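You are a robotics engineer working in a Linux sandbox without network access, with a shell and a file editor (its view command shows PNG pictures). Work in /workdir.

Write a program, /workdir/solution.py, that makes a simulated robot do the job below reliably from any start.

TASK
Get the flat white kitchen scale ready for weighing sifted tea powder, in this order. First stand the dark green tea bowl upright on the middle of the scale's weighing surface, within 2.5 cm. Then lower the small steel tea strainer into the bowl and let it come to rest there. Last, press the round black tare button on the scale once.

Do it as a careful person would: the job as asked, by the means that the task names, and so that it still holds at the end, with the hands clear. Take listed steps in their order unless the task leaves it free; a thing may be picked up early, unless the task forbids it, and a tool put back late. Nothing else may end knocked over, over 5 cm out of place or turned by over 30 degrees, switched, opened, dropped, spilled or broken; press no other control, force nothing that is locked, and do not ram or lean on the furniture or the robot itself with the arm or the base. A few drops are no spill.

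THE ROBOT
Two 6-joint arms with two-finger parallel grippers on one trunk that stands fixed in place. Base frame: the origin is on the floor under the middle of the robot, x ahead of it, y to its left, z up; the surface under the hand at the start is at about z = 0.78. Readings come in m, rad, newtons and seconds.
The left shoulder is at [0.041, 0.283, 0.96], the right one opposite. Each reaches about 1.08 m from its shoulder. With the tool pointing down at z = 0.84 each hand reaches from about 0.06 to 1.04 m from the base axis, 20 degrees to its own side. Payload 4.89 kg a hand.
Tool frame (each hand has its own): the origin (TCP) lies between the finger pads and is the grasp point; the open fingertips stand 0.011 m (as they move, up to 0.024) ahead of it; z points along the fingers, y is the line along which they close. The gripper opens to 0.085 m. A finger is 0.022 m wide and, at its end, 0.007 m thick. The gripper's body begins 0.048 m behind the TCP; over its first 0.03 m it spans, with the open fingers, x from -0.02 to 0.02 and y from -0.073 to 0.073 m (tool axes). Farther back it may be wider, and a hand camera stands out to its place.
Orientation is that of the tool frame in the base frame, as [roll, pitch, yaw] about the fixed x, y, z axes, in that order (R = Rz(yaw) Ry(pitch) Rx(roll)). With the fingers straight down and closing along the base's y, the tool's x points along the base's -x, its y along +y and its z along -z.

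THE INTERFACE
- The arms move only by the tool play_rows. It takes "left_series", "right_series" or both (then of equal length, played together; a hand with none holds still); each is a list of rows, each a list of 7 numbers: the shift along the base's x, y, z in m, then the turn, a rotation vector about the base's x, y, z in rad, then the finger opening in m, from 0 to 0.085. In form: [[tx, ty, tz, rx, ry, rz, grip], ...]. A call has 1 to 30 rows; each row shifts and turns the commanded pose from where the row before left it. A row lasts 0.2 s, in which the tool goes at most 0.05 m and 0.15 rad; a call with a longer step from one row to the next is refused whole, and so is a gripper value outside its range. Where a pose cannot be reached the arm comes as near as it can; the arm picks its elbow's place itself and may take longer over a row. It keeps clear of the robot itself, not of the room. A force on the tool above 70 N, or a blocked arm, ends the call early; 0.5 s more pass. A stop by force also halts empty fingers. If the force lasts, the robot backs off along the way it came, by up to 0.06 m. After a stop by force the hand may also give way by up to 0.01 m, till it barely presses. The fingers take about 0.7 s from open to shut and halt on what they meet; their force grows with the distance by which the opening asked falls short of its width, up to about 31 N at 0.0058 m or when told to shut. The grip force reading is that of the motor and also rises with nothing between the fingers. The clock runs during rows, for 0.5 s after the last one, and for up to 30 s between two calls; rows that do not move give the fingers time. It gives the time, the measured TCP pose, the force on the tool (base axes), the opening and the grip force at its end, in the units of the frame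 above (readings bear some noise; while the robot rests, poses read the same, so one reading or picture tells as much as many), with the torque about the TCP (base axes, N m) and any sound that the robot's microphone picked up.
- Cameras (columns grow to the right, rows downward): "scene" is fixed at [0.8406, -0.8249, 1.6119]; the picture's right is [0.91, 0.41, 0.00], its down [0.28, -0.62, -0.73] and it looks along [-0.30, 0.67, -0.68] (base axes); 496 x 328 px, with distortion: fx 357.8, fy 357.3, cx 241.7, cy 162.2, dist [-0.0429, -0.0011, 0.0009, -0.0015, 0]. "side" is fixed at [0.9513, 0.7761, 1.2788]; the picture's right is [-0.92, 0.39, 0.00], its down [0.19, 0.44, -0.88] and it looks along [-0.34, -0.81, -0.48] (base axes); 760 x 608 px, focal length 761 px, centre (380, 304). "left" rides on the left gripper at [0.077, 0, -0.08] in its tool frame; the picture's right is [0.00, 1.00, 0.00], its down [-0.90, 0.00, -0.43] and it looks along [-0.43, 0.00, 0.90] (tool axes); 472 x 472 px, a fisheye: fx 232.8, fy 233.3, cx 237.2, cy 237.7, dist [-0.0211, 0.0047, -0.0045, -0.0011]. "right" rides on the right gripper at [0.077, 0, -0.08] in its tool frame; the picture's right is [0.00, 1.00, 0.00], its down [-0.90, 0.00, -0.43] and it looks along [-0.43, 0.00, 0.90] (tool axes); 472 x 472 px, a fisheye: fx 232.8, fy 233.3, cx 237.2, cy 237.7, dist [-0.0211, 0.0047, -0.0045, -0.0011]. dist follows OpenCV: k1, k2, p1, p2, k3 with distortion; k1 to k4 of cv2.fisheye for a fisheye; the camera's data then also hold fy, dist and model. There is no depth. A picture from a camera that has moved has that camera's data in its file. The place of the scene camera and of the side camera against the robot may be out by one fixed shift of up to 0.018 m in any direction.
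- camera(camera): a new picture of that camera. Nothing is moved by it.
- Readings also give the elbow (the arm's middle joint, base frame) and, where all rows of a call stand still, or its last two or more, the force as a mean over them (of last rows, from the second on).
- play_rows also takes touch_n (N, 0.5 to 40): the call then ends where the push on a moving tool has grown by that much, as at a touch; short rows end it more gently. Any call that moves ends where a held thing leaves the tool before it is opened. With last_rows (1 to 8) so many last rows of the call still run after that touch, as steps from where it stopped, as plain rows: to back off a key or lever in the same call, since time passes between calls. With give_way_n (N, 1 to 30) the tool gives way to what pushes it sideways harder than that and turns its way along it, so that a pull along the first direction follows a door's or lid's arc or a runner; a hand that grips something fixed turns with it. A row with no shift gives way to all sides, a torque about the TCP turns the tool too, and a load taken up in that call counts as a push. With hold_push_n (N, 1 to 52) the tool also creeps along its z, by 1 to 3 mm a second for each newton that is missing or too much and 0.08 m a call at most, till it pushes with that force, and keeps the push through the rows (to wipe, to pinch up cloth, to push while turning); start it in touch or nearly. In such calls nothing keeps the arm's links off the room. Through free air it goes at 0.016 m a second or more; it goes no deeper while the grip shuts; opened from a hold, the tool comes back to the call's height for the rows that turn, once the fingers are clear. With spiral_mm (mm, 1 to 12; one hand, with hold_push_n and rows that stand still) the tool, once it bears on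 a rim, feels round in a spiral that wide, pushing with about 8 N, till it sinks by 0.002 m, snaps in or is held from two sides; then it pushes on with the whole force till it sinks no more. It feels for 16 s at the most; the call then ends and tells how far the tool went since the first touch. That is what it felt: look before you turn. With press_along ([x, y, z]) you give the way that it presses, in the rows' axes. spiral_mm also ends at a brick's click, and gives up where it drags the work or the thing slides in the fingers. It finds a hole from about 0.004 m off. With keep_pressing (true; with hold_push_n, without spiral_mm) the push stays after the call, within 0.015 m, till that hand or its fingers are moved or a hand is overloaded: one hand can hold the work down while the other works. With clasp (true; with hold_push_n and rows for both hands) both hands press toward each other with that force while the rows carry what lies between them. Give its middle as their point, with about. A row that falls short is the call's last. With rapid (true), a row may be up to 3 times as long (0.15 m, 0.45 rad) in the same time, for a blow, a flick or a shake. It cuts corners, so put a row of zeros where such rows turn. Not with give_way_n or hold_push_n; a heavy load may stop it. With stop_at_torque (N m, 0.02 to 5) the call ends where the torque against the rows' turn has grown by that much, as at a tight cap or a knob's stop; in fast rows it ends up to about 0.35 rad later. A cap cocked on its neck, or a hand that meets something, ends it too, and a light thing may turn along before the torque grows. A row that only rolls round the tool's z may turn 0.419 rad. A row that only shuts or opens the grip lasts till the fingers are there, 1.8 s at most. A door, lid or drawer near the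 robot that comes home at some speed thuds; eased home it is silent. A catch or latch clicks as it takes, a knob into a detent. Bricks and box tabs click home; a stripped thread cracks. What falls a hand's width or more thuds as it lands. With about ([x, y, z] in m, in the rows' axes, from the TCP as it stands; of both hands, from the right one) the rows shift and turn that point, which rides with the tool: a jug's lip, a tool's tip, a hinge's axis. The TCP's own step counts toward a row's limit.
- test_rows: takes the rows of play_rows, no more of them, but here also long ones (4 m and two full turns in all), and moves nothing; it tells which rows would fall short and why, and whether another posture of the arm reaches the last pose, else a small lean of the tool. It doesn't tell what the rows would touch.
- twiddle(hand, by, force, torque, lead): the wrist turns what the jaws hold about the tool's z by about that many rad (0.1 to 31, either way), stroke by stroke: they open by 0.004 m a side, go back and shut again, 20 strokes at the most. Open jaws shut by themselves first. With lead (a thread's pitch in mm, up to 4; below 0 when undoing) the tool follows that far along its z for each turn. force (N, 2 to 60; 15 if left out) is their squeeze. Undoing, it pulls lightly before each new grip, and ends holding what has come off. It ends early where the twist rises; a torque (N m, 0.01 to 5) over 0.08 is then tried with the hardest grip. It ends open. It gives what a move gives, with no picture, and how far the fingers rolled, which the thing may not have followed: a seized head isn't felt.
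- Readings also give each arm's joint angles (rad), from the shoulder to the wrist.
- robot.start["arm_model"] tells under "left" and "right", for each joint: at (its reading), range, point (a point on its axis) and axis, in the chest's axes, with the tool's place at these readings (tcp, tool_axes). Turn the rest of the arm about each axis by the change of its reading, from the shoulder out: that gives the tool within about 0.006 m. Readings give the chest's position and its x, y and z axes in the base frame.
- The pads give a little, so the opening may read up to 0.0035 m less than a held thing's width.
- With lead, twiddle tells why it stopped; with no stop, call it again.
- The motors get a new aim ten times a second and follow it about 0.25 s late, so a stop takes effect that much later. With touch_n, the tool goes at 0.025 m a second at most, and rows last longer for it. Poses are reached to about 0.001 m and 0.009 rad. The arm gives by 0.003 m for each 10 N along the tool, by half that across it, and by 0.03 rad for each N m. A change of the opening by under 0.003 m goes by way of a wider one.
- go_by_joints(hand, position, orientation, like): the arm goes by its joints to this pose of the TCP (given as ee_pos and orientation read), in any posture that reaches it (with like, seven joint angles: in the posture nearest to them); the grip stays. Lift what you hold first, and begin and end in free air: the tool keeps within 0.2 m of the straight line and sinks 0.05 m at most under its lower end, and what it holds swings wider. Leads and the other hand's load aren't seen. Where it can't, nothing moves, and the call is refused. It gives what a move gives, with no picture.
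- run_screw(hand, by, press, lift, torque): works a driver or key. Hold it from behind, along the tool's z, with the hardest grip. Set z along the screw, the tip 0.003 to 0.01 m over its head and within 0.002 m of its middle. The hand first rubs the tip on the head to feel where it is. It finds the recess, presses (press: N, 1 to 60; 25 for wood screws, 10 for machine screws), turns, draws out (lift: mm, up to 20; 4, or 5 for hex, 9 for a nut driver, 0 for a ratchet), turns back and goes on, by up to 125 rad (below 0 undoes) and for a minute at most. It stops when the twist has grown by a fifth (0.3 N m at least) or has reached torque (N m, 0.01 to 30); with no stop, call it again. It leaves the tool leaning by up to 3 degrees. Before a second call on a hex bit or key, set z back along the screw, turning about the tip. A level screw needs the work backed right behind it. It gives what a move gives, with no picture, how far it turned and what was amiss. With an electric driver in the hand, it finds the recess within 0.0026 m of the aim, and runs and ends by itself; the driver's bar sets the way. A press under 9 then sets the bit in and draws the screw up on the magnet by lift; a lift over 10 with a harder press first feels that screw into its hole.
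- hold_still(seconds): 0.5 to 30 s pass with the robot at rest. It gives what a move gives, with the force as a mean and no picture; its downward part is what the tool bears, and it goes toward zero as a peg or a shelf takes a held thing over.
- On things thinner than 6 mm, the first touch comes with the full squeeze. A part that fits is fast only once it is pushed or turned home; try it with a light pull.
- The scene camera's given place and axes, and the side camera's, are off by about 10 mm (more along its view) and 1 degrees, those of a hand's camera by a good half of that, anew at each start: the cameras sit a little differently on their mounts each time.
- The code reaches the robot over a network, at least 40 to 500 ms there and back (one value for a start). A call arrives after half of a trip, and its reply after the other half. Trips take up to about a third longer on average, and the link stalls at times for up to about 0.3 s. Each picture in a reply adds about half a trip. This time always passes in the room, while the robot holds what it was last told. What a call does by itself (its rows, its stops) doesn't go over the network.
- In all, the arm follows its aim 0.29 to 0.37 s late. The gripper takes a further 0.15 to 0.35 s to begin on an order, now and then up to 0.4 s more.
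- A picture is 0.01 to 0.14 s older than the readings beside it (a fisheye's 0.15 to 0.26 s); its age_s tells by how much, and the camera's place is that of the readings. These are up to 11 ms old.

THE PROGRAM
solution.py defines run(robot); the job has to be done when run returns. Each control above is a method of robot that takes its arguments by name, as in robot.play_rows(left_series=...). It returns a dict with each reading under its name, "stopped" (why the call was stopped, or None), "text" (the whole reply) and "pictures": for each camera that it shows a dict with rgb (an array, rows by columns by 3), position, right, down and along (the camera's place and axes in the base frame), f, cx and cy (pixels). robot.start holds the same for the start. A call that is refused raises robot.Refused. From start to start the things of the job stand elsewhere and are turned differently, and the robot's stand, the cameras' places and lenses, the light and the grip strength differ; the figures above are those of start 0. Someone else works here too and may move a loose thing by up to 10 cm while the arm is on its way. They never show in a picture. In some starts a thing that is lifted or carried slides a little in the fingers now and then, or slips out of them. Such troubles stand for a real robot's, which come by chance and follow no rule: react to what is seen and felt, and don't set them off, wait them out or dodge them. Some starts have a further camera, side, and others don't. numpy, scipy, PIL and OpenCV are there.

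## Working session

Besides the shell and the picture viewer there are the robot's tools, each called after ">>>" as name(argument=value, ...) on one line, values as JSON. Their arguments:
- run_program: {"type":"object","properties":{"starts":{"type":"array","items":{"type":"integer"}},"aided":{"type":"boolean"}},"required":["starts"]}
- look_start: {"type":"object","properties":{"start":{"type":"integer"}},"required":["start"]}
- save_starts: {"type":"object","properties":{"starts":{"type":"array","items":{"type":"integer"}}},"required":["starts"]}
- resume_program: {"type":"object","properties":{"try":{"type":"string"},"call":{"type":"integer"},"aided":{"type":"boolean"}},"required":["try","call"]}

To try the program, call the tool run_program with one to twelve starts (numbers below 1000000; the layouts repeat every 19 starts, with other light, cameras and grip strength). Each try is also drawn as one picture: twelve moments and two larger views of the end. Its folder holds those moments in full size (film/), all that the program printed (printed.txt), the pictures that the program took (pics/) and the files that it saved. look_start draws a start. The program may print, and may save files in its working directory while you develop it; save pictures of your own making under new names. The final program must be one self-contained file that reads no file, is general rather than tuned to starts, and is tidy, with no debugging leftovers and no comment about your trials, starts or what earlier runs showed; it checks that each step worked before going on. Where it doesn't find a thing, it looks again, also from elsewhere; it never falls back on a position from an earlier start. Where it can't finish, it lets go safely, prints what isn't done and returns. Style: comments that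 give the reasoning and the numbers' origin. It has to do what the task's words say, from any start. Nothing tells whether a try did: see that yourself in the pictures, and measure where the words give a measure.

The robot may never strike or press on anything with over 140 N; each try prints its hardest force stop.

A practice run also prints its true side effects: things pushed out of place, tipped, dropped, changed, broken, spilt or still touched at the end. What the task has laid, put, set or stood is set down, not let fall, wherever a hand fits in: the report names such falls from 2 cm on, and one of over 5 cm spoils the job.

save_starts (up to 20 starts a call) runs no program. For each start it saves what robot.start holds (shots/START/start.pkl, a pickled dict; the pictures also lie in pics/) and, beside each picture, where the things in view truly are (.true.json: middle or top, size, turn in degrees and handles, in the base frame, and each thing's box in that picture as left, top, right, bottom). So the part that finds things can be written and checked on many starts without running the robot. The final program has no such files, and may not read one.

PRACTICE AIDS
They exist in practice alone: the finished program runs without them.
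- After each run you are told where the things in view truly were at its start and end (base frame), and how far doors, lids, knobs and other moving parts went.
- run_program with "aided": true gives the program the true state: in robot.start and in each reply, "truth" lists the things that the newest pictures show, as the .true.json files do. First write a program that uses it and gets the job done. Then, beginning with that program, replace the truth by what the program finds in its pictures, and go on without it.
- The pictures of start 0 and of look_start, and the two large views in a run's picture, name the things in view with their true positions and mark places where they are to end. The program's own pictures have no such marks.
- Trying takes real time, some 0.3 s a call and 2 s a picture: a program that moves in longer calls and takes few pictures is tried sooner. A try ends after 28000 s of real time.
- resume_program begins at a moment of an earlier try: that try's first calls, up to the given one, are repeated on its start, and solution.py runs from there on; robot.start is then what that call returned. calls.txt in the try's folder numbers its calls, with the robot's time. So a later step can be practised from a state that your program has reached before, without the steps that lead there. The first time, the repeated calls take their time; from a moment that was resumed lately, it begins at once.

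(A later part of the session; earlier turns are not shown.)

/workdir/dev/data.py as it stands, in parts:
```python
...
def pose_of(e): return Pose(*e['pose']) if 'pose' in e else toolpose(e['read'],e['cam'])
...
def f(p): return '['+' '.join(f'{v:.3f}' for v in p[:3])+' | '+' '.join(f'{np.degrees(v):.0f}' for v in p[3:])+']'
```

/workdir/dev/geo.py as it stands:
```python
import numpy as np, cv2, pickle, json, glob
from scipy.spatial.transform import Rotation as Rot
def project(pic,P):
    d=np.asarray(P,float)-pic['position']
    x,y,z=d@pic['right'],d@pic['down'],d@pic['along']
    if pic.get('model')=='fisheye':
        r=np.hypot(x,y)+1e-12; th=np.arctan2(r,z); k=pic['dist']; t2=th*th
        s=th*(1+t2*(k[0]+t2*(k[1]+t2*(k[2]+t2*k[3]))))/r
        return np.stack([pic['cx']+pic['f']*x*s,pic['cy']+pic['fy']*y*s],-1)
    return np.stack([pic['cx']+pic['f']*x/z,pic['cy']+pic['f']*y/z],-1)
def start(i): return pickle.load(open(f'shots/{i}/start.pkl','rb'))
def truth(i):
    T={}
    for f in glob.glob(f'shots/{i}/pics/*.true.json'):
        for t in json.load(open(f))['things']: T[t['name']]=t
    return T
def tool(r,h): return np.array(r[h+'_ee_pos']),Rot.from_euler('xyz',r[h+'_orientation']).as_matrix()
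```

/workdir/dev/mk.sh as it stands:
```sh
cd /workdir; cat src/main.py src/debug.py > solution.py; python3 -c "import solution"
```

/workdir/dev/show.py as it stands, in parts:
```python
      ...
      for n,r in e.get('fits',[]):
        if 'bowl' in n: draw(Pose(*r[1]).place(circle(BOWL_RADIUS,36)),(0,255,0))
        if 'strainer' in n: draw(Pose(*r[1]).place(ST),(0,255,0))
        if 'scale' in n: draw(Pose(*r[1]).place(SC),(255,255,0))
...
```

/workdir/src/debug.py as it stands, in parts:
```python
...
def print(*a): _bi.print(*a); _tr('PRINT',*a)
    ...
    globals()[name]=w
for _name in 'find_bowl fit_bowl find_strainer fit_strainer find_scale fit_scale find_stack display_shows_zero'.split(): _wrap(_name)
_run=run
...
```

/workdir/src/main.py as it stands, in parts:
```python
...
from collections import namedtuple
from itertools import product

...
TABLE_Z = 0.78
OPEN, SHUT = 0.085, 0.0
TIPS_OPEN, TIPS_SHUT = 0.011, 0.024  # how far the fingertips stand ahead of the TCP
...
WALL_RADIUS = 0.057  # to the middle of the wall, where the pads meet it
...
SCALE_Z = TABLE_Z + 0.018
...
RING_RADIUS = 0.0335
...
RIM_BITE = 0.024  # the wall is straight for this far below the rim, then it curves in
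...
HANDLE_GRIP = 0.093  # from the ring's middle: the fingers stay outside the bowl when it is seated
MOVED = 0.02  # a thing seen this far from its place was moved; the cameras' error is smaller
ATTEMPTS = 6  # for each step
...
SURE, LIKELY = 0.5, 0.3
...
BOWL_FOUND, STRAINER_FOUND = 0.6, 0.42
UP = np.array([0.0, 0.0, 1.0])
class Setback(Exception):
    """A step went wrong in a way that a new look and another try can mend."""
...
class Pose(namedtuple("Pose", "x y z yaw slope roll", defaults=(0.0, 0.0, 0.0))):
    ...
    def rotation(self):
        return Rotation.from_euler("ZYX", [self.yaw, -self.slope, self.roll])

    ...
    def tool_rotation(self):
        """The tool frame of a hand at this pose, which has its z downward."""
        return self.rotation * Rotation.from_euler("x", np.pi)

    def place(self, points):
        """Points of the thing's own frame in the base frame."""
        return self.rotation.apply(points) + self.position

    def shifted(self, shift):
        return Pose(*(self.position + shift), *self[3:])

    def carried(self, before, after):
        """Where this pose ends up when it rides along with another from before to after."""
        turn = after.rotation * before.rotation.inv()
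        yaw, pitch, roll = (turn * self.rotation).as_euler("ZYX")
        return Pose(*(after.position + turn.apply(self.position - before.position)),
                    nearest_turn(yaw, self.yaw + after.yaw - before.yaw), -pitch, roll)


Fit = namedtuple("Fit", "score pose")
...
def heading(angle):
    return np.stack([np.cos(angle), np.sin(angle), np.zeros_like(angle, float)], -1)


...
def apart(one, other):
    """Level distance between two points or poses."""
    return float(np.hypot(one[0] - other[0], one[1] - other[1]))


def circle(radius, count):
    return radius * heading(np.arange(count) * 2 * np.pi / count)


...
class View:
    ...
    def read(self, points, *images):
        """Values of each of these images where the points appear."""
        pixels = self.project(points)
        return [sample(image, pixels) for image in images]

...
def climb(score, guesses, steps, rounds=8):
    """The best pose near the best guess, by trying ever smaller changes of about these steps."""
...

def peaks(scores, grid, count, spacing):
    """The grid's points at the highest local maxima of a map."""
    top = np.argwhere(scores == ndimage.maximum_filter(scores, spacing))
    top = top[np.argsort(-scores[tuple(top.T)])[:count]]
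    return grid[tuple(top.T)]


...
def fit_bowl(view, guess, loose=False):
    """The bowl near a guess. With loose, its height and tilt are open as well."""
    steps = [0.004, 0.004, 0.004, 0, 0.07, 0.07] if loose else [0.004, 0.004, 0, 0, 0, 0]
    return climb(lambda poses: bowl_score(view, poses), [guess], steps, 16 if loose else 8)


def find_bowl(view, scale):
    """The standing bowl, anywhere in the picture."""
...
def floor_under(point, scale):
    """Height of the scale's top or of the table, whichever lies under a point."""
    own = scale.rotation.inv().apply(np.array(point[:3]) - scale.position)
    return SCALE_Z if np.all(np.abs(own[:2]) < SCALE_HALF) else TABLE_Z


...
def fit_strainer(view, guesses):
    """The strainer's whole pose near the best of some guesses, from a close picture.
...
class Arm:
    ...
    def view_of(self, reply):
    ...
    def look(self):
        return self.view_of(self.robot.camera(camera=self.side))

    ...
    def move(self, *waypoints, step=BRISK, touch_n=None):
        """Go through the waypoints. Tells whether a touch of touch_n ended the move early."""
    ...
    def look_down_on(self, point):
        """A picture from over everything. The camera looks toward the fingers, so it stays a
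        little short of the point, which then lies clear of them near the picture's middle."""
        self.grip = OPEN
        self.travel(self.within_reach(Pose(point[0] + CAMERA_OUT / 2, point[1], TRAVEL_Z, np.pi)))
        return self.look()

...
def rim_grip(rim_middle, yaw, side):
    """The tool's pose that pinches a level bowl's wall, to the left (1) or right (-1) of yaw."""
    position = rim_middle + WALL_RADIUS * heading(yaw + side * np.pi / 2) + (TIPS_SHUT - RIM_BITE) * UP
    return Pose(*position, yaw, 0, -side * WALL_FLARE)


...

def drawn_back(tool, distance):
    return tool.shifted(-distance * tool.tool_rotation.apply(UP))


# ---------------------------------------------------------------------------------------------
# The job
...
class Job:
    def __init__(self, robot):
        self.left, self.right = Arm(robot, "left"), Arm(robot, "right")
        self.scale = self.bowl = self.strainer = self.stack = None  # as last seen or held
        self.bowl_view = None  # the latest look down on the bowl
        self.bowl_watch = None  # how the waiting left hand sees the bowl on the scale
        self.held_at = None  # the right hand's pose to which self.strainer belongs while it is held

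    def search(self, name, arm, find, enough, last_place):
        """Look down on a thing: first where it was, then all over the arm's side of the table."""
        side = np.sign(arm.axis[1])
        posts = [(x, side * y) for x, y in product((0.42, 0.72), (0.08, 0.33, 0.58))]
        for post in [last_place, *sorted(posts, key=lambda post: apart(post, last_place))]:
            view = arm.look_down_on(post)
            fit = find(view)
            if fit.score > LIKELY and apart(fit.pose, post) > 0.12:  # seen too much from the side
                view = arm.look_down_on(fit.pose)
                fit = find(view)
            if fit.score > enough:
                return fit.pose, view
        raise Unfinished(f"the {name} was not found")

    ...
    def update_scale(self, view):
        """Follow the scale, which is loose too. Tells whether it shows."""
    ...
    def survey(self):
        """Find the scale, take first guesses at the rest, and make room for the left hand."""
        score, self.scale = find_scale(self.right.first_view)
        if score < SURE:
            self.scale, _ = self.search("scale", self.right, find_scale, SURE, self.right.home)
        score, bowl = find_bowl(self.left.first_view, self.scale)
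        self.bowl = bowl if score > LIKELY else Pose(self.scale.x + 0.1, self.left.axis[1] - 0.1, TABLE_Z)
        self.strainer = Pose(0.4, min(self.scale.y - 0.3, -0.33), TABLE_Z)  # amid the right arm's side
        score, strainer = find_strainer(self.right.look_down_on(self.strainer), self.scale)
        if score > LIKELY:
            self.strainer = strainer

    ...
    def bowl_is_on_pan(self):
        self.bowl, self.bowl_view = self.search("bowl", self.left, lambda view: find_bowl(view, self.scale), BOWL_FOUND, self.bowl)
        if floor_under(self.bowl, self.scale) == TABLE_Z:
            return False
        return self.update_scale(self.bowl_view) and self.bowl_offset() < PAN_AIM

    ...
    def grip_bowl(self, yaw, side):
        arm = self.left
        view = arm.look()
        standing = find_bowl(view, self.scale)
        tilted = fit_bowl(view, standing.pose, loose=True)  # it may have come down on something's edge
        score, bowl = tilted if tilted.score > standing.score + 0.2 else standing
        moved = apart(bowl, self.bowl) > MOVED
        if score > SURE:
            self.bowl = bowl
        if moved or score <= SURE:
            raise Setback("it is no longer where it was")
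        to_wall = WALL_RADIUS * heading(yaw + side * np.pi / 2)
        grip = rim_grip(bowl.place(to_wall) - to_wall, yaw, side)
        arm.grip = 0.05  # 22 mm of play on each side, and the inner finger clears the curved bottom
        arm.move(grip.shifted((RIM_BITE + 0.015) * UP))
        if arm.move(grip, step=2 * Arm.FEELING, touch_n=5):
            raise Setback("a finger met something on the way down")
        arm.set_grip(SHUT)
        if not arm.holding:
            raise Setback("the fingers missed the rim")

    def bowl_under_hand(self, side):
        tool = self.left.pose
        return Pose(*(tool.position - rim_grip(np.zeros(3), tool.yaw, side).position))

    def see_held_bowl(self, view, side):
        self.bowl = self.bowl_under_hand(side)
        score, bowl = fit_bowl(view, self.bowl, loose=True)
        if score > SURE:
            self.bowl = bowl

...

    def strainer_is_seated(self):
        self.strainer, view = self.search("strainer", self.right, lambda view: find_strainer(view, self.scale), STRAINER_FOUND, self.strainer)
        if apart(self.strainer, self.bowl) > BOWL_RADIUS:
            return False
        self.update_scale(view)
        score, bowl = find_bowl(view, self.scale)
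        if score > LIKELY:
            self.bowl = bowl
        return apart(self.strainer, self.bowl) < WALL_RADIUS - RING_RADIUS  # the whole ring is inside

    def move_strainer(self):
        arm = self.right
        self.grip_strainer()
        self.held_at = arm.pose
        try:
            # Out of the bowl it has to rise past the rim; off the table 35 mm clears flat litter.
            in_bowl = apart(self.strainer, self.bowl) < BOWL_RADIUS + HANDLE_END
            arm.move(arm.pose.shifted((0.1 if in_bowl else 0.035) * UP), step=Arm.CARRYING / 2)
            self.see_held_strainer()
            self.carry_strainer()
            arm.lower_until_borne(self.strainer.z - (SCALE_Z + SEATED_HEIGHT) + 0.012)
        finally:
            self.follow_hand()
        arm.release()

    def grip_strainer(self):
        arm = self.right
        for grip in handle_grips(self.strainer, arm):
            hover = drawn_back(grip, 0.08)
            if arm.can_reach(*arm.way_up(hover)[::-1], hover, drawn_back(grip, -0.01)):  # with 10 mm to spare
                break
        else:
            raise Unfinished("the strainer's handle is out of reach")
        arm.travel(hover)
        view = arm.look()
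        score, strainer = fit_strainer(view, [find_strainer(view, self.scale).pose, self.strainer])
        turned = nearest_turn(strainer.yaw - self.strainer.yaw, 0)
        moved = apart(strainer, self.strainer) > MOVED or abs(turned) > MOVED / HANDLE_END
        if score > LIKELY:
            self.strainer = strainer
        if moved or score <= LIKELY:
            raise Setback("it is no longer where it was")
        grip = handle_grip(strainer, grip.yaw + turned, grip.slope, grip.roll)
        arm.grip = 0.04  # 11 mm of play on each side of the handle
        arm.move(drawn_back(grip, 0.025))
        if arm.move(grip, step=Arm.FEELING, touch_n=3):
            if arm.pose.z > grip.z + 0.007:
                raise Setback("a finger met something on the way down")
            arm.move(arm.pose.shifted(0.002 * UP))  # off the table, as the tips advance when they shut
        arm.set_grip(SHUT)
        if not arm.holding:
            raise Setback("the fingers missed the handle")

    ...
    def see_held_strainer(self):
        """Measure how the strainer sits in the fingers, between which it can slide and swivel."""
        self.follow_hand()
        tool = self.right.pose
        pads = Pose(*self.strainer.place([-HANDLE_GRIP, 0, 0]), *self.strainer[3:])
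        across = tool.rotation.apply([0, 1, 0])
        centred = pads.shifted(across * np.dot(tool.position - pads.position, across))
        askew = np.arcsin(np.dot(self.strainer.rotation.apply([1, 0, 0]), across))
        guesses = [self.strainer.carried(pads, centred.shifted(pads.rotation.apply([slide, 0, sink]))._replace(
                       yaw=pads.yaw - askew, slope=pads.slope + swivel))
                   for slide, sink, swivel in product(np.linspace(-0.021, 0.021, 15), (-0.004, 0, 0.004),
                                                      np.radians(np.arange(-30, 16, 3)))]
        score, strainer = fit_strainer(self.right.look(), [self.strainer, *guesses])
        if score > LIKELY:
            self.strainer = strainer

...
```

View /workdir/dev/v.png

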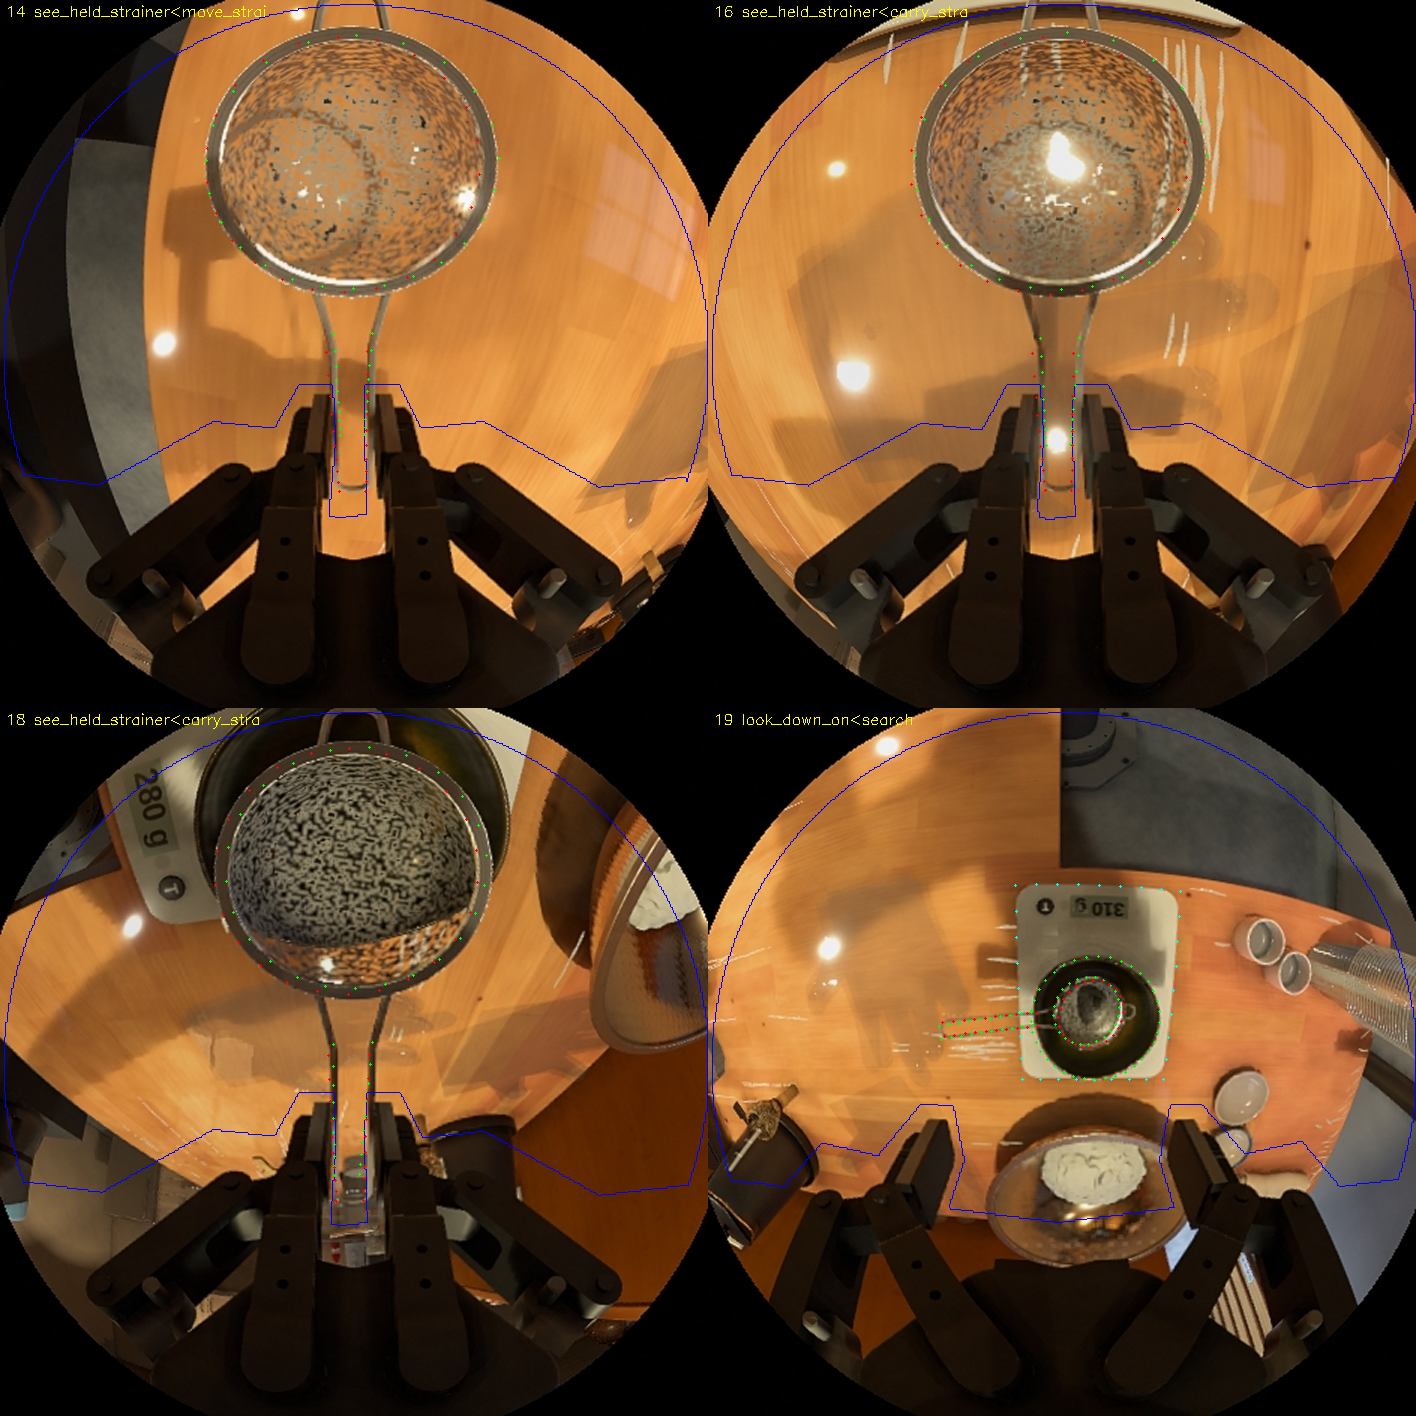

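```bash
cd /workdir && cat > dev/ed.py <<'E'
class Ed:
    def __init__(s): s.t=open('/workdir/src/main.py').read()
    def rep(s,a,b,n=1):
        assert s.t.count(a)==n,(a,s.t.count(a)); s.t=s.t.replace(a,b)
    def between(s,a,b,new):
        assert s.t.count(a)==1,(a,s.t.count(a)); i=s.t.index(a); j=s.t.index(b,i+len(a)); s.t=s.t[:i]+new+s.t[j:]
    def save(s): open('/workdir/src/main.py','w').write(s.t)
E
python3 - <<'E'
import sys; sys.path.insert(0,'dev')
from ed import Ed
e=Ed()
e.rep('from itertools import product','from functools import partial\nfrom itertools import product')
e.rep('''def peaks(scores, grid, count, spacing):''','''def fit_held(score, thing, tool, play):
    """A held thing, which may have slid and swivelled at the pads since it was gripped.

    thing is where it would be if it had not, and play is the usual size of such a change, as a pose
    in the hand's axes. A small cost on every change keeps out those that the picture does not show.
    """
    pads = drawn_back(tool, -TIPS_SHUT / 2).position

    def poses(changes):
        turns = tool.rotation * Rotation.from_euler("ZYX", changes[:, 3:] * [1, -1, 1]) * tool.rotation.inv()
        places = pads + tool.rotation.apply(changes[:, :3]) + turns.apply(thing.position - pads)
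        return np.c_[places, (turns * thing.rotation).as_euler("ZYX") * [1, -1, 1]]

    guesses = np.r_[np.zeros((1, 6)), np.random.default_rng(0).standard_normal((3000, 6)) * play]
    value, change = climb(lambda changes: score(poses(changes)) - 0.01 * np.sum((changes / play) ** 2, 1),
                          guesses, np.array(play) / 3, 12)
    return Fit(value, Pose(*poses(np.array([change]))[0]))


def peaks(scores, grid, count, spacing):''')
e.between('def drawn_back(tool, distance):','# -----','')
e.rep('''def circle(radius, count):''','''def drawn_back(tool, distance):
    return tool.shifted(-distance * tool.tool_rotation.apply(UP))


def circle(radius, count):''')
e.between('''        for post in [last_place, *sorted(posts''','''            if fit.score > enough:''','''        for post in [last_place, *sorted(posts, key=lambda post: apart(post, last_place))]:
            for _ in range(3):  # what shows only from the side is looked at from above as well
                view = arm.look_down_on(post)
                fit = find(view)
                if fit.score < LIKELY or apart(fit.pose, post) < 0.12:
                    break
                post = fit.pose
''')
e.rep('''self.bowl = bowl if score > LIKELY else Pose(self.scale.x + 0.1, self.left.axis[1] - 0.1, TABLE_Z)''','''self.bowl = bowl if score > SURE else Pose(self.scale.x + 0.1, self.left.axis[1], TABLE_Z)''')
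e.rep('lambda view: find_bowl(view, self.scale), BOWL_FOUND, self.bowl)','partial(find_bowl, scale=self.scale),\n                                                BOWL_FOUND, self.bowl)')
e.rep('''        arm.move(grip.shifted((RIM_BITE + 0.015) * UP))
        if arm.move(grip, step=2 * Arm.FEELING, touch_n=5):
            raise Setback("a finger met something on the way down")
''','''        arm.move(grip.shifted((RIM_BITE + 0.012) * UP))
        self.confirm_bowl()
        if arm.move(grip, step=Arm.FEELING, touch_n=3):
            raise Setback("a finger met something on the way down")
        self.confirm_bowl()
''')
e.rep('''    def bowl_under_hand(self, side):''','''    def confirm_bowl(self):
        score, bowl = fit_bowl(self.left.look(), self.bowl)
        if score < SURE or apart(bowl, self.bowl) > MOVED:
            raise Setback("it is no longer where it was")

    def bowl_under_hand(self, side):''')
e.rep('''        score, bowl = fit_bowl(view, self.bowl, loose=True)
        if score > SURE:''','''        score, bowl = fit_held(partial(bowl_score, view), self.bowl, self.left.pose, BOWL_PLAY)
        if score > SURE:''')
e.rep('''MOVED = 0.02 ''','''# How far a held thing may shift at the pads, as poses in the hand's axes. Flat pads let it slide
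# along their faces and swivel about the line of closing; the curved rim can also droop and turn.
BOWL_PLAY = (0.003, 0.001, 0.006, 0.08, 0.12, 0.06)
STRAINER_PLAY = (0.015, 0.001, 0.003, 0.02, 0.3, 0.02)
MOVED = 0.02 ''')
e.between('''    def strainer_is_seated(self):''','''    def move_strainer(self):''','''    def strainer_is_seated(self):
        find = partial(find_strainer, scale=self.scale)
        score = 0
        if floor_under(self.strainer, self.scale) == SCALE_Z:
            # Against the bowl and the white scale the thin wires show only from nearby.
            yaw = self.right.pose.yaw
            self.right.grip = OPEN
            self.right.move(Pose(*(self.bowl.position - HANDLE_GRIP * heading(yaw) + 0.09 * UP), yaw))
            view = self.right.look()
            score, strainer = find(view)
        if score < STRAINER_FOUND:
            strainer, view = self.search("strainer", self.right, find, STRAINER_FOUND, self.strainer)
        self.strainer = strainer
        if floor_under(self.strainer, self.scale) == TABLE_Z:
            return False
        self.update_scale(view)
        score, bowl = find_bowl(view, self.scale)
        if score > SURE:
            self.bowl = bowl
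        return apart(self.strainer, self.bowl) < WALL_RADIUS - RING_RADIUS  # the whole ring is inside

''')
e.rep('''        arm.move(drawn_back(grip, 0.025))
''','''        arm.move(drawn_back(grip, 0.045))  # the tips are still over the basket's highest point
        score, strainer = fit_strainer(arm.look(), [self.strainer])
        if score < LIKELY or apart(strainer, self.strainer) > MOVED / 2:
            raise Setback("it is no longer where it was")
''')
e.between('''        tool = self.right.pose
        pads = Pose(''','''        if score > LIKELY:''','''        tool = self.right.pose
        as_gripped = self.gripped[0].carried(self.gripped[1], tool)
        score, strainer = fit_held(partial(ring_score, self.right.look()), as_gripped, tool, STRAINER_PLAY)
''')
e.rep('''        self.held_at = arm.pose
''','''        self.gripped, self.held_at = (self.strainer, arm.pose), arm.pose
''')
e.rep('''        self.held_at = None ''','''        self.gripped = None  # the strainer's and the right hand's pose when the fingers shut
        self.held_at = None ''')
e.save()
E
sed -i "s/find_bowl fit_bowl find_strainer/fit_held find_bowl fit_bowl find_strainer/" src/debug.py
sed -i "s/if 'bowl' in n:/if 'bowl' in n or n=='fit_held' and e['cam']=='left':/; s/if 'strainer' in n:/if 'strainer' in n or n=='fit_held' and e['cam']=='right':/" dev/show.py
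cat > dev/t_held.py <<'E'
from data import *
L=pickle.load(open('runs/006_start2/log.pkl','rb'))
import time
for k in (8,9):
    e=L[k]; v=view_of(e); tool=pose_of(e); b=Pose(*(tool.position-rim_grip(np.zeros(3),tool.yaw,-1).position))
    t0=time.time(); F=fit_held(partial(bowl_score,v),b,tool,BOWL_PLAY); print(f(tool),f(b),round(F.score,2),f(F.pose),e['truth']['tea bowl']['centre'],time.time()-t0)
g=(Pose(0.371,-0.140,0.820,np.radians(101),np.radians(15)),Pose(0.388,-0.229,0.807,np.radians(101)))
for k in (14,16,17,18):
    e=L[k]; v=view_of(e); tool=pose_of(e); t=e['truth']['tea strainer']
    T=Pose(*t['handles'][0],np.radians(t['yaw']),np.radians(14-t['tilt'])); T=Pose(*T.place([.087,0,0]),*T[3:])
    F=fit_held(partial(ring_score,v),g[0].carried(g[1],tool),tool,STRAINER_PLAY); print(round(F.score,2),f(F.pose),f(T))
E
python3 dev/t_held.py; bash dev/mk.sh
```

```text
[0.893 0.361 0.887 | 210 -0 -4] [0.921 0.311 0.887 | 0 0 0] 0.08 [0.912 0.305 0.884 | -7 -7 -0] [0.868, 0.41, 0.855] 0.10709309577941895
[0.747 -0.042 0.896 | 179 -0 -4] [0.746 -0.098 0.896 | 0 0 0] 0.11 [0.747 -0.099 0.901 | -1 -2 0] [0.751, 0.013, 0.864] 0.0970301628112793
1.0 [0.370 -0.141 0.851 | 101 13 0] [0.369 -0.142 0.849 | 102 13 0]
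0.99 [0.749 -0.151 0.850 | 90 12 -0] [0.747 -0.153 0.850 | 90 14 0]
1.0 [0.748 -0.116 0.898 | 89 -26 -3] [0.748 -0.117 0.899 | 89 -23 0]
0.9 [0.749 0.019 0.900 | 89 -29 -5] [0.748 0.018 0.903 | 90 -23 0]
```

>>> run_program(starts=[0,1,4,8,11,18], aided=true)

```text
start 0: the program ran to its end; ended at 108 s after 64 calls; force stops 0; side effects: none; picture: runs/007_start0/film.png
truly, at the start (base frame, m): tea bowl middle [0.857, 0.331, 0.81], turned -13.0 degrees; kitchen scale pan top [0.698, -0.08, 0.798], turned -90.0 degrees; tea strainer middle [0.287, -0.505, 0.804], turned 76.0 degrees; kitchen scale tare button middle [0.594, -0.135, 0.799], slid to -0.0 (shut 0.0, open 0.002); plastic cup middle [0.632, 0.229, 0.926], turned -90.0 degrees; plastic cup middle [0.632, 0.229, 0.921], turned -90.0 degrees; plastic cup middle [0.632, 0.229, 0.916], turned -90.0 degrees; plastic cup middle [0.632, 0.229, 0.911], turned -90.0 degrees; plastic cup middle [0.632, 0.229, 0.906], turned -90.0 degrees; plastic cup middle [0.632, 0.229, 0.901], turned -90.0 degrees; plastic cup middle [0.632, 0.229, 0.896], turned -90.0 degrees; plastic cup middle [0.632, 0.229, 0.891], turned -90.0 degrees; plastic cup middle [0.632, 0.229, 0.886], turned -90.0 degrees; plastic cup middle [0.632, 0.229, 0.881], turned -90.0 degrees; plastic cup middle [0.632, 0.229, 0.876], turned -90.0 degrees; plastic cup middle [0.632, 0.229, 0.872], turned -90.0 degrees
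truly, at the end (base frame, m): tea bowl middle [0.697, -0.079, 0.828], turned -31.0 degrees; kitchen scale pan top [0.698, -0.08, 0.798], turned -90.0 degrees; tea strainer middle [0.698, -0.121, 0.854], turned 87.0 degrees; kitchen scale tare button middle [0.594, -0.135, 0.799], slid to -0.0 (shut 0.0, open 0.002); plastic cup middle [0.632, 0.229, 0.926], turned -90.0 degrees; plastic cup middle [0.632, 0.229, 0.921], turned -90.0 degrees; plastic cup middle [0.632, 0.229, 0.916], turned -90.0 degrees; plastic cup middle [0.632, 0.229, 0.911], turned -90.0 degrees; plastic cup middle [0.632, 0.229, 0.906], turned -90.0 degrees; plastic cup middle [0.632, 0.229, 0.901], turned -90.0 degrees; plastic cup middle [0.632, 0.229, 0.896], turned -90.0 degrees; plastic cup middle [0.632, 0.229, 0.891], turned -90.0 degrees; plastic cup middle [0.632, 0.229, 0.886], turned -90.0 degrees; plastic cup middle [0.632, 0.229, 0.881], turned -90.0 degrees; plastic cup middle [0.632, 0.229, 0.876], turned -90.0 degrees; plastic cup middle [0.632, 0.229, 0.872], turned -90.0 degrees
truly, parts that move: kitchen scale tare button slides from 0 (shut) to 2 (open) mm: -0 at the start, -0 to -0 on the way, -0 at the end
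Done: the bowl stands 3 mm from the middle of the scale, the strainer rests in it, and tare is pressed.

start 1: the program ran to its end; ended at 112 s after 63 calls; force stops 0; side effects: none; picture: runs/007_start1/film.png
truly, at the start (base frame, m): tea bowl middle [0.9, 0.389, 0.81], turned 102.0 degrees; kitchen scale pan top [0.748, -0.03, 0.798], turned -90.0 degrees; tea strainer middle [0.49, -0.37, 0.804], turned -145.0 degrees; kitchen scale tare button middle [0.644, -0.085, 0.799], slid to -0.0 (shut 0.0, open 0.002); plastic cup middle [0.682, 0.279, 0.926], turned -90.0 degrees; plastic cup middle [0.682, 0.279, 0.921], turned -90.0 degrees; plastic cup middle [0.682, 0.279, 0.916], turned -90.0 degrees; plastic cup middle [0.682, 0.279, 0.911], turned -90.0 degrees; kitchen scale middle [0.73, -0.03, 0.789], turned -90.0 degrees; plastic cup middle [0.682, 0.279, 0.906], turned -90.0 degrees; plastic cup middle [0.682, 0.279, 0.901], turned -90.0 degrees; plastic cup middle [0.682, 0.279, 0.896], turned -90.0 degrees; plastic glove middle [0.709, -0.282, 0.782], its own corners [[0.602, -0.222, 0.78], [0.59, -0.365, 0.78], [0.726, -0.405, 0.796], [0.814, -0.217, 0.79]], 100% lying open; plastic cup middle [0.682, 0.279, 0.891], turned -90.0 degrees; plastic glove middle [0.716, -0.291, 0.78], its own corners [[0.588, -0.24, 0.78], [0.604, -0.385, 0.78], [0.748, -0.42, 0.781], [0.862, -0.246, 0.78]], 100% lying open; plastic cup middle [0.682, 0.279, 0.886], turned -90.0 degrees
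truly, at the end (base frame, m): tea bowl middle [0.751, -0.029, 0.828], turned 79.0 degrees; kitchen scale pan top [0.748, -0.03, 0.798], turned -90.0 degrees; tea strainer middle [0.752, -0.068, 0.854], turned 91.0 degrees; kitchen scale tare button middle [0.644, -0.085, 0.799], slid to -0.0 (shut 0.0, open 0.002); plastic cup middle [0.682, 0.279, 0.926], turned -90.0 degrees; plastic cup middle [0.682, 0.279, 0.921], turned -90.0 degrees; plastic cup middle [0.682, 0.279, 0.916], turned -90.0 degrees; plastic cup middle [0.682, 0.279, 0.911], turned -90.0 degrees; plastic cup middle [0.682, 0.279, 0.906], turned -90.0 degrees; plastic cup middle [0.682, 0.279, 0.901], turned -90.0 degrees; plastic cup middle [0.682, 0.279, 0.896], turned -90.0 degrees; plastic cup middle [0.682, 0.279, 0.891], turned -90.0 degrees; plastic cup middle [0.682, 0.279, 0.886], turned -90.0 degrees; plastic cup middle [0.682, 0.279, 0.881], turned -90.0 degrees; plastic cup middle [0.682, 0.279, 0.876], turned -90.0 degrees; plastic cup middle [0.682, 0.279, 0.872], turned -90.0 degrees
truly, parts that move: kitchen scale tare button slides from 0 (shut) to 2 (open) mm: -0 at the start, -0 to -0 on the way, -0 at the end
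Done: the bowl stands 6 mm from the middle of the scale, the strainer rests in it, and tare is pressed.

start 4: the program ran to its end; ended at 143 s after 77 calls; force stops 0; side effects: none; picture: runs/007_start4/film.png
truly, at the start (base frame, m): tea bowl middle [0.769, 0.346, 0.81], turned -166.0 degrees; kitchen scale pan top [0.698, -0.08, 0.798], turned -90.0 degrees; tea strainer middle [0.276, -0.368, 0.804], turned -61.0 degrees; kitchen scale tare button middle [0.594, -0.135, 0.799], slid to -0.0 (shut 0.0, open 0.002); plastic cup middle [0.632, 0.229, 0.926], turned -90.0 degrees; plastic cup middle [0.632, 0.229, 0.921], turned -90.0 degrees; plastic cup middle [0.632, 0.229, 0.916], turned -90.0 degrees; plastic cup middle [0.632, 0.229, 0.911], turned -90.0 degrees; plastic cup middle [0.632, 0.229, 0.906], turned -90.0 degrees; plastic cup middle [0.632, 0.229, 0.901], turned -90.0 degrees; plastic cup middle [0.632, 0.229, 0.896], turned -90.0 degrees; plastic cup middle [0.632, 0.229, 0.891], turned -90.0 degrees; plastic cup middle [0.632, 0.229, 0.886], turned -90.0 degrees; plastic cup middle [0.632, 0.229, 0.881], turned -90.0 degrees; plastic cup middle [0.632, 0.229, 0.876], turned -90.0 degrees; plastic cup middle [0.632, 0.229, 0.872], turned -90.0 degrees
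truly, at the end (base frame, m): tea bowl middle [0.7, -0.083, 0.828], turned 144.0 degrees; kitchen scale pan top [0.698, -0.08, 0.798], turned -90.0 degrees; tea strainer middle [0.701, -0.122, 0.855], turned 91.0 degrees; kitchen scale tare button middle [0.594, -0.135, 0.799], slid to -0.0 (shut 0.0, open 0.002); plastic cup middle [0.632, 0.229, 0.926], turned -90.0 degrees; plastic cup middle [0.632, 0.229, 0.921], turned -90.0 degrees; plastic cup middle [0.632, 0.229, 0.916], turned -90.0 degrees; plastic cup middle [0.632, 0.229, 0.911], turned -90.0 degrees; plastic cup middle [0.632, 0.229, 0.906], turned -90.0 degrees; plastic cup middle [0.632, 0.229, 0.901], turned -90.0 degrees; plastic cup middle [0.632, 0.229, 0.896], turned -90.0 degrees; plastic cup middle [0.632, 0.229, 0.891], turned -90.0 degrees; plastic cup middle [0.632, 0.229, 0.886], turned -90.0 degrees; plastic cup middle [0.632, 0.229, 0.881], turned -90.0 degrees; plastic cup middle [0.632, 0.229, 0.876], turned -90.0 degrees; plastic cup middle [0.632, 0.229, 0.872], turned -90.0 degrees
truly, parts that move: kitchen scale tare button slides from 0 (shut) to 2 (open) mm: -0 at the start, -0 to -0 on the way, -0 at the end
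Trying the strainer again: it slipped out of the fingers.
Done: the bowl stands 3 mm from the middle of the scale, the strainer rests in it, and tare is pressed.

start 8: the program ran to its end; ended at 150 s after 90 calls; force stops 0; side effects: none; picture: runs/007_start8/film.png
truly, at the start (base frame, m): tea bowl middle [0.829, 0.348, 0.81], turned 136.0 degrees; kitchen scale pan top [0.748, -0.03, 0.798], turned -90.0 degrees; tea strainer middle [0.352, -0.298, 0.804], turned -135.0 degrees; kitchen scale tare button middle [0.644, -0.085, 0.799], slid to -0.0 (shut 0.0, open 0.002); plastic cup middle [0.682, 0.279, 0.926], turned -90.0 degrees; plastic cup middle [0.682, 0.279, 0.921], turned -90.0 degrees; plastic cup middle [0.682, 0.279, 0.916], turned -90.0 degrees; plastic cup middle [0.682, 0.279, 0.911], turned -90.0 degrees; plastic cup middle [0.682, 0.279, 0.906], turned -90.0 degrees; plastic cup middle [0.682, 0.279, 0.901], turned -90.0 degrees; plastic cup middle [0.682, 0.279, 0.896], turned -90.0 degrees; plastic cup middle [0.682, 0.279, 0.891], turned -90.0 degrees; plastic cup middle [0.682, 0.279, 0.886], turned -90.0 degrees; plastic cup middle [0.682, 0.279, 0.881], turned -90.0 degrees; plastic cup middle [0.682, 0.279, 0.876], turned -90.0 degrees; plastic cup middle [0.682, 0.279, 0.872], turned -90.0 degrees
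truly, at the end (base frame, m): tea bowl middle [0.751, -0.032, 0.828], turned 92.0 degrees; kitchen scale pan top [0.748, -0.03, 0.798], turned -90.0 degrees; tea strainer middle [0.753, -0.066, 0.859], turned 90.0 degrees; kitchen scale tare button middle [0.644, -0.085, 0.799], slid to -0.0 (shut 0.0, open 0.002); plastic cup middle [0.682, 0.279, 0.926], turned -90.0 degrees; plastic cup middle [0.682, 0.279, 0.921], turned -90.0 degrees; plastic cup middle [0.682, 0.279, 0.916], turned -90.0 degrees; plastic cup middle [0.682, 0.279, 0.911], turned -90.0 degrees; plastic cup middle [0.682, 0.279, 0.906], turned -90.0 degrees; plastic cup middle [0.682, 0.279, 0.901], turned -90.0 degrees; plastic cup middle [0.682, 0.279, 0.896], turned -90.0 degrees; plastic cup middle [0.682, 0.279, 0.891], turned -90.0 degrees; plastic cup middle [0.682, 0.279, 0.886], turned -90.0 degrees; plastic cup middle [0.682, 0.279, 0.881], turned -90.0 degrees; plastic cup middle [0.682, 0.279, 0.876], turned -90.0 degrees; plastic cup middle [0.682, 0.279, 0.872], turned -90.0 degrees
truly, parts that move: kitchen scale tare button slides from 0 (shut) to 2 (open) mm: -0 at the start, -0 to -0 on the way, -0 at the end
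Trying the strainer again: it is no longer where it was.
Trying the strainer again: it slipped out of the fingers.
Done: the bowl stands 9 mm from the middle of the scale, the strainer rests in it, and tare is pressed.

start 11: the program ran to its end; ended at 115 s after 77 calls; force stops 0; side effects: none; picture: runs/007_start11/film.png
truly, at the start (base frame, m): tea bowl middle [0.865, 0.402, 0.81], turned 90.0 degrees; kitchen scale pan top [0.698, -0.03, 0.798], turned -90.0 degrees; tea strainer middle [0.297, -0.356, 0.803], turned -2.0 degrees; kitchen scale tare button middle [0.594, -0.085, 0.799], slid to -0.0 (shut 0.0, open 0.002); plastic cup middle [0.632, 0.279, 0.926], turned -90.0 degrees; plastic cup middle [0.632, 0.279, 0.921], turned -90.0 degrees; plastic cup middle [0.632, 0.279, 0.916], turned -90.0 degrees; plastic cup middle [0.632, 0.279, 0.911], turned -90.0 degrees; plastic cup middle [0.632, 0.279, 0.906], turned -90.0 degrees; plastic cup middle [0.632, 0.279, 0.901], turned -90.0 degrees; plastic cup middle [0.632, 0.279, 0.896], turned -90.0 degrees; plastic cup middle [0.632, 0.279, 0.891], turned -90.0 degrees; plastic cup middle [0.632, 0.279, 0.886], turned -90.0 degrees; plastic cup middle [0.632, 0.279, 0.881], turned -90.0 degrees; plastic cup middle [0.632, 0.279, 0.876], turned -90.0 degrees; plastic cup middle [0.632, 0.279, 0.872], turned -90.0 degrees
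truly, at the end (base frame, m): tea bowl middle [0.701, -0.035, 0.828], turned 84.0 degrees; kitchen scale pan top [0.698, -0.03, 0.798], turned -90.0 degrees; tea strainer middle [0.704, -0.073, 0.859], turned 91.0 degrees; kitchen scale tare button middle [0.594, -0.085, 0.799], slid to -0.0 (shut 0.0, open 0.002); plastic cup middle [0.632, 0.279, 0.926], turned -90.0 degrees; plastic cup middle [0.632, 0.279, 0.921], turned -90.0 degrees; plastic cup middle [0.632, 0.279, 0.916], turned -90.0 degrees; plastic cup middle [0.632, 0.279, 0.911], turned -90.0 degrees; plastic cup middle [0.632, 0.279, 0.906], turned -90.0 degrees; plastic cup middle [0.632, 0.279, 0.901], turned -90.0 degrees; plastic cup middle [0.632, 0.279, 0.896], turned -90.0 degrees; plastic cup middle [0.632, 0.279, 0.891], turned -90.0 degrees; plastic cup middle [0.632, 0.279, 0.886], turned -90.0 degrees; plastic cup middle [0.632, 0.279, 0.881], turned -90.0 degrees; plastic cup middle [0.632, 0.279, 0.876], turned -90.0 degrees; plastic cup middle [0.632, 0.279, 0.872], turned -90.0 degrees
truly, parts that move: kitchen scale tare button slides from 0 (shut) to 2 (open) mm: -0 at the start, -0 to -0 on the way, -0 at the end
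Done: the bowl stands 7 mm from the middle of the scale, the strainer rests in it, and tare is pressed.

start 18: the program ran to its end; ended at 110 s after 69 calls; force stops 0; side effects: none; picture: runs/007_start18/film.png
truly, at the start (base frame, m): tea bowl middle [0.841, 0.378, 0.81], turned 41.0 degrees; kitchen scale pan top [0.698, 0.02, 0.798], turned -90.0 degrees; tea strainer middle [0.315, -0.309, 0.804], turned 29.0 degrees; kitchen scale tare button middle [0.594, -0.035, 0.799], slid to -0.0 (shut 0.0, open 0.002); plastic cup middle [0.632, 0.329, 0.926], turned -90.0 degrees; plastic cup middle [0.632, 0.329, 0.921], turned -90.0 degrees; plastic cup middle [0.632, 0.329, 0.916], turned -90.0 degrees; plastic cup middle [0.632, 0.329, 0.911], turned -90.0 degrees; plastic cup middle [0.632, 0.329, 0.906], turned -90.0 degrees; plastic cup middle [0.632, 0.329, 0.901], turned -90.0 degrees; plastic cup middle [0.632, 0.329, 0.896], turned -90.0 degrees; plastic cup middle [0.632, 0.329, 0.891], turned -90.0 degrees; plastic cup middle [0.632, 0.329, 0.886], turned -90.0 degrees; plastic cup middle [0.632, 0.329, 0.881], turned -90.0 degrees; plastic cup middle [0.632, 0.329, 0.876], turned -90.0 degrees; plastic cup middle [0.632, 0.329, 0.872], turned -90.0 degrees
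truly, at the end (base frame, m): tea bowl middle [0.697, 0.022, 0.828], turned 35.0 degrees; kitchen scale pan top [0.698, 0.02, 0.798], turned -90.0 degrees; tea strainer middle [0.698, -0.018, 0.854], turned 90.0 degrees; kitchen scale tare button middle [0.594, -0.035, 0.799], slid to -0.0 (shut 0.0, open 0.002); plastic cup middle [0.632, 0.329, 0.926], turned -90.0 degrees; plastic cup middle [0.632, 0.329, 0.921], turned -90.0 degrees; plastic cup middle [0.632, 0.329, 0.916], turned -90.0 degrees; plastic cup middle [0.632, 0.329, 0.911], turned -90.0 degrees; plastic cup middle [0.632, 0.329, 0.906], turned -90.0 degrees; plastic cup middle [0.632, 0.329, 0.901], turned -90.0 degrees; plastic cup middle [0.632, 0.329, 0.896], turned -90.0 degrees; plastic cup middle [0.632, 0.329, 0.891], turned -90.0 degrees; plastic cup middle [0.632, 0.329, 0.886], turned -90.0 degrees; plastic cup middle [0.632, 0.329, 0.881], turned -90.0 degrees; plastic cup middle [0.632, 0.329, 0.876], turned -90.0 degrees; plastic cup middle [0.632, 0.329, 0.872], turned -90.0 degrees
truly, parts that move: kitchen scale tare button slides from 0 (shut) to 2 (open) mm: -0 at the start, -0 to -0 on the way, -0 at the end
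Done: the bowl stands 4 mm from the middle of the scale, the strainer rests in it, and tare is pressed.
```

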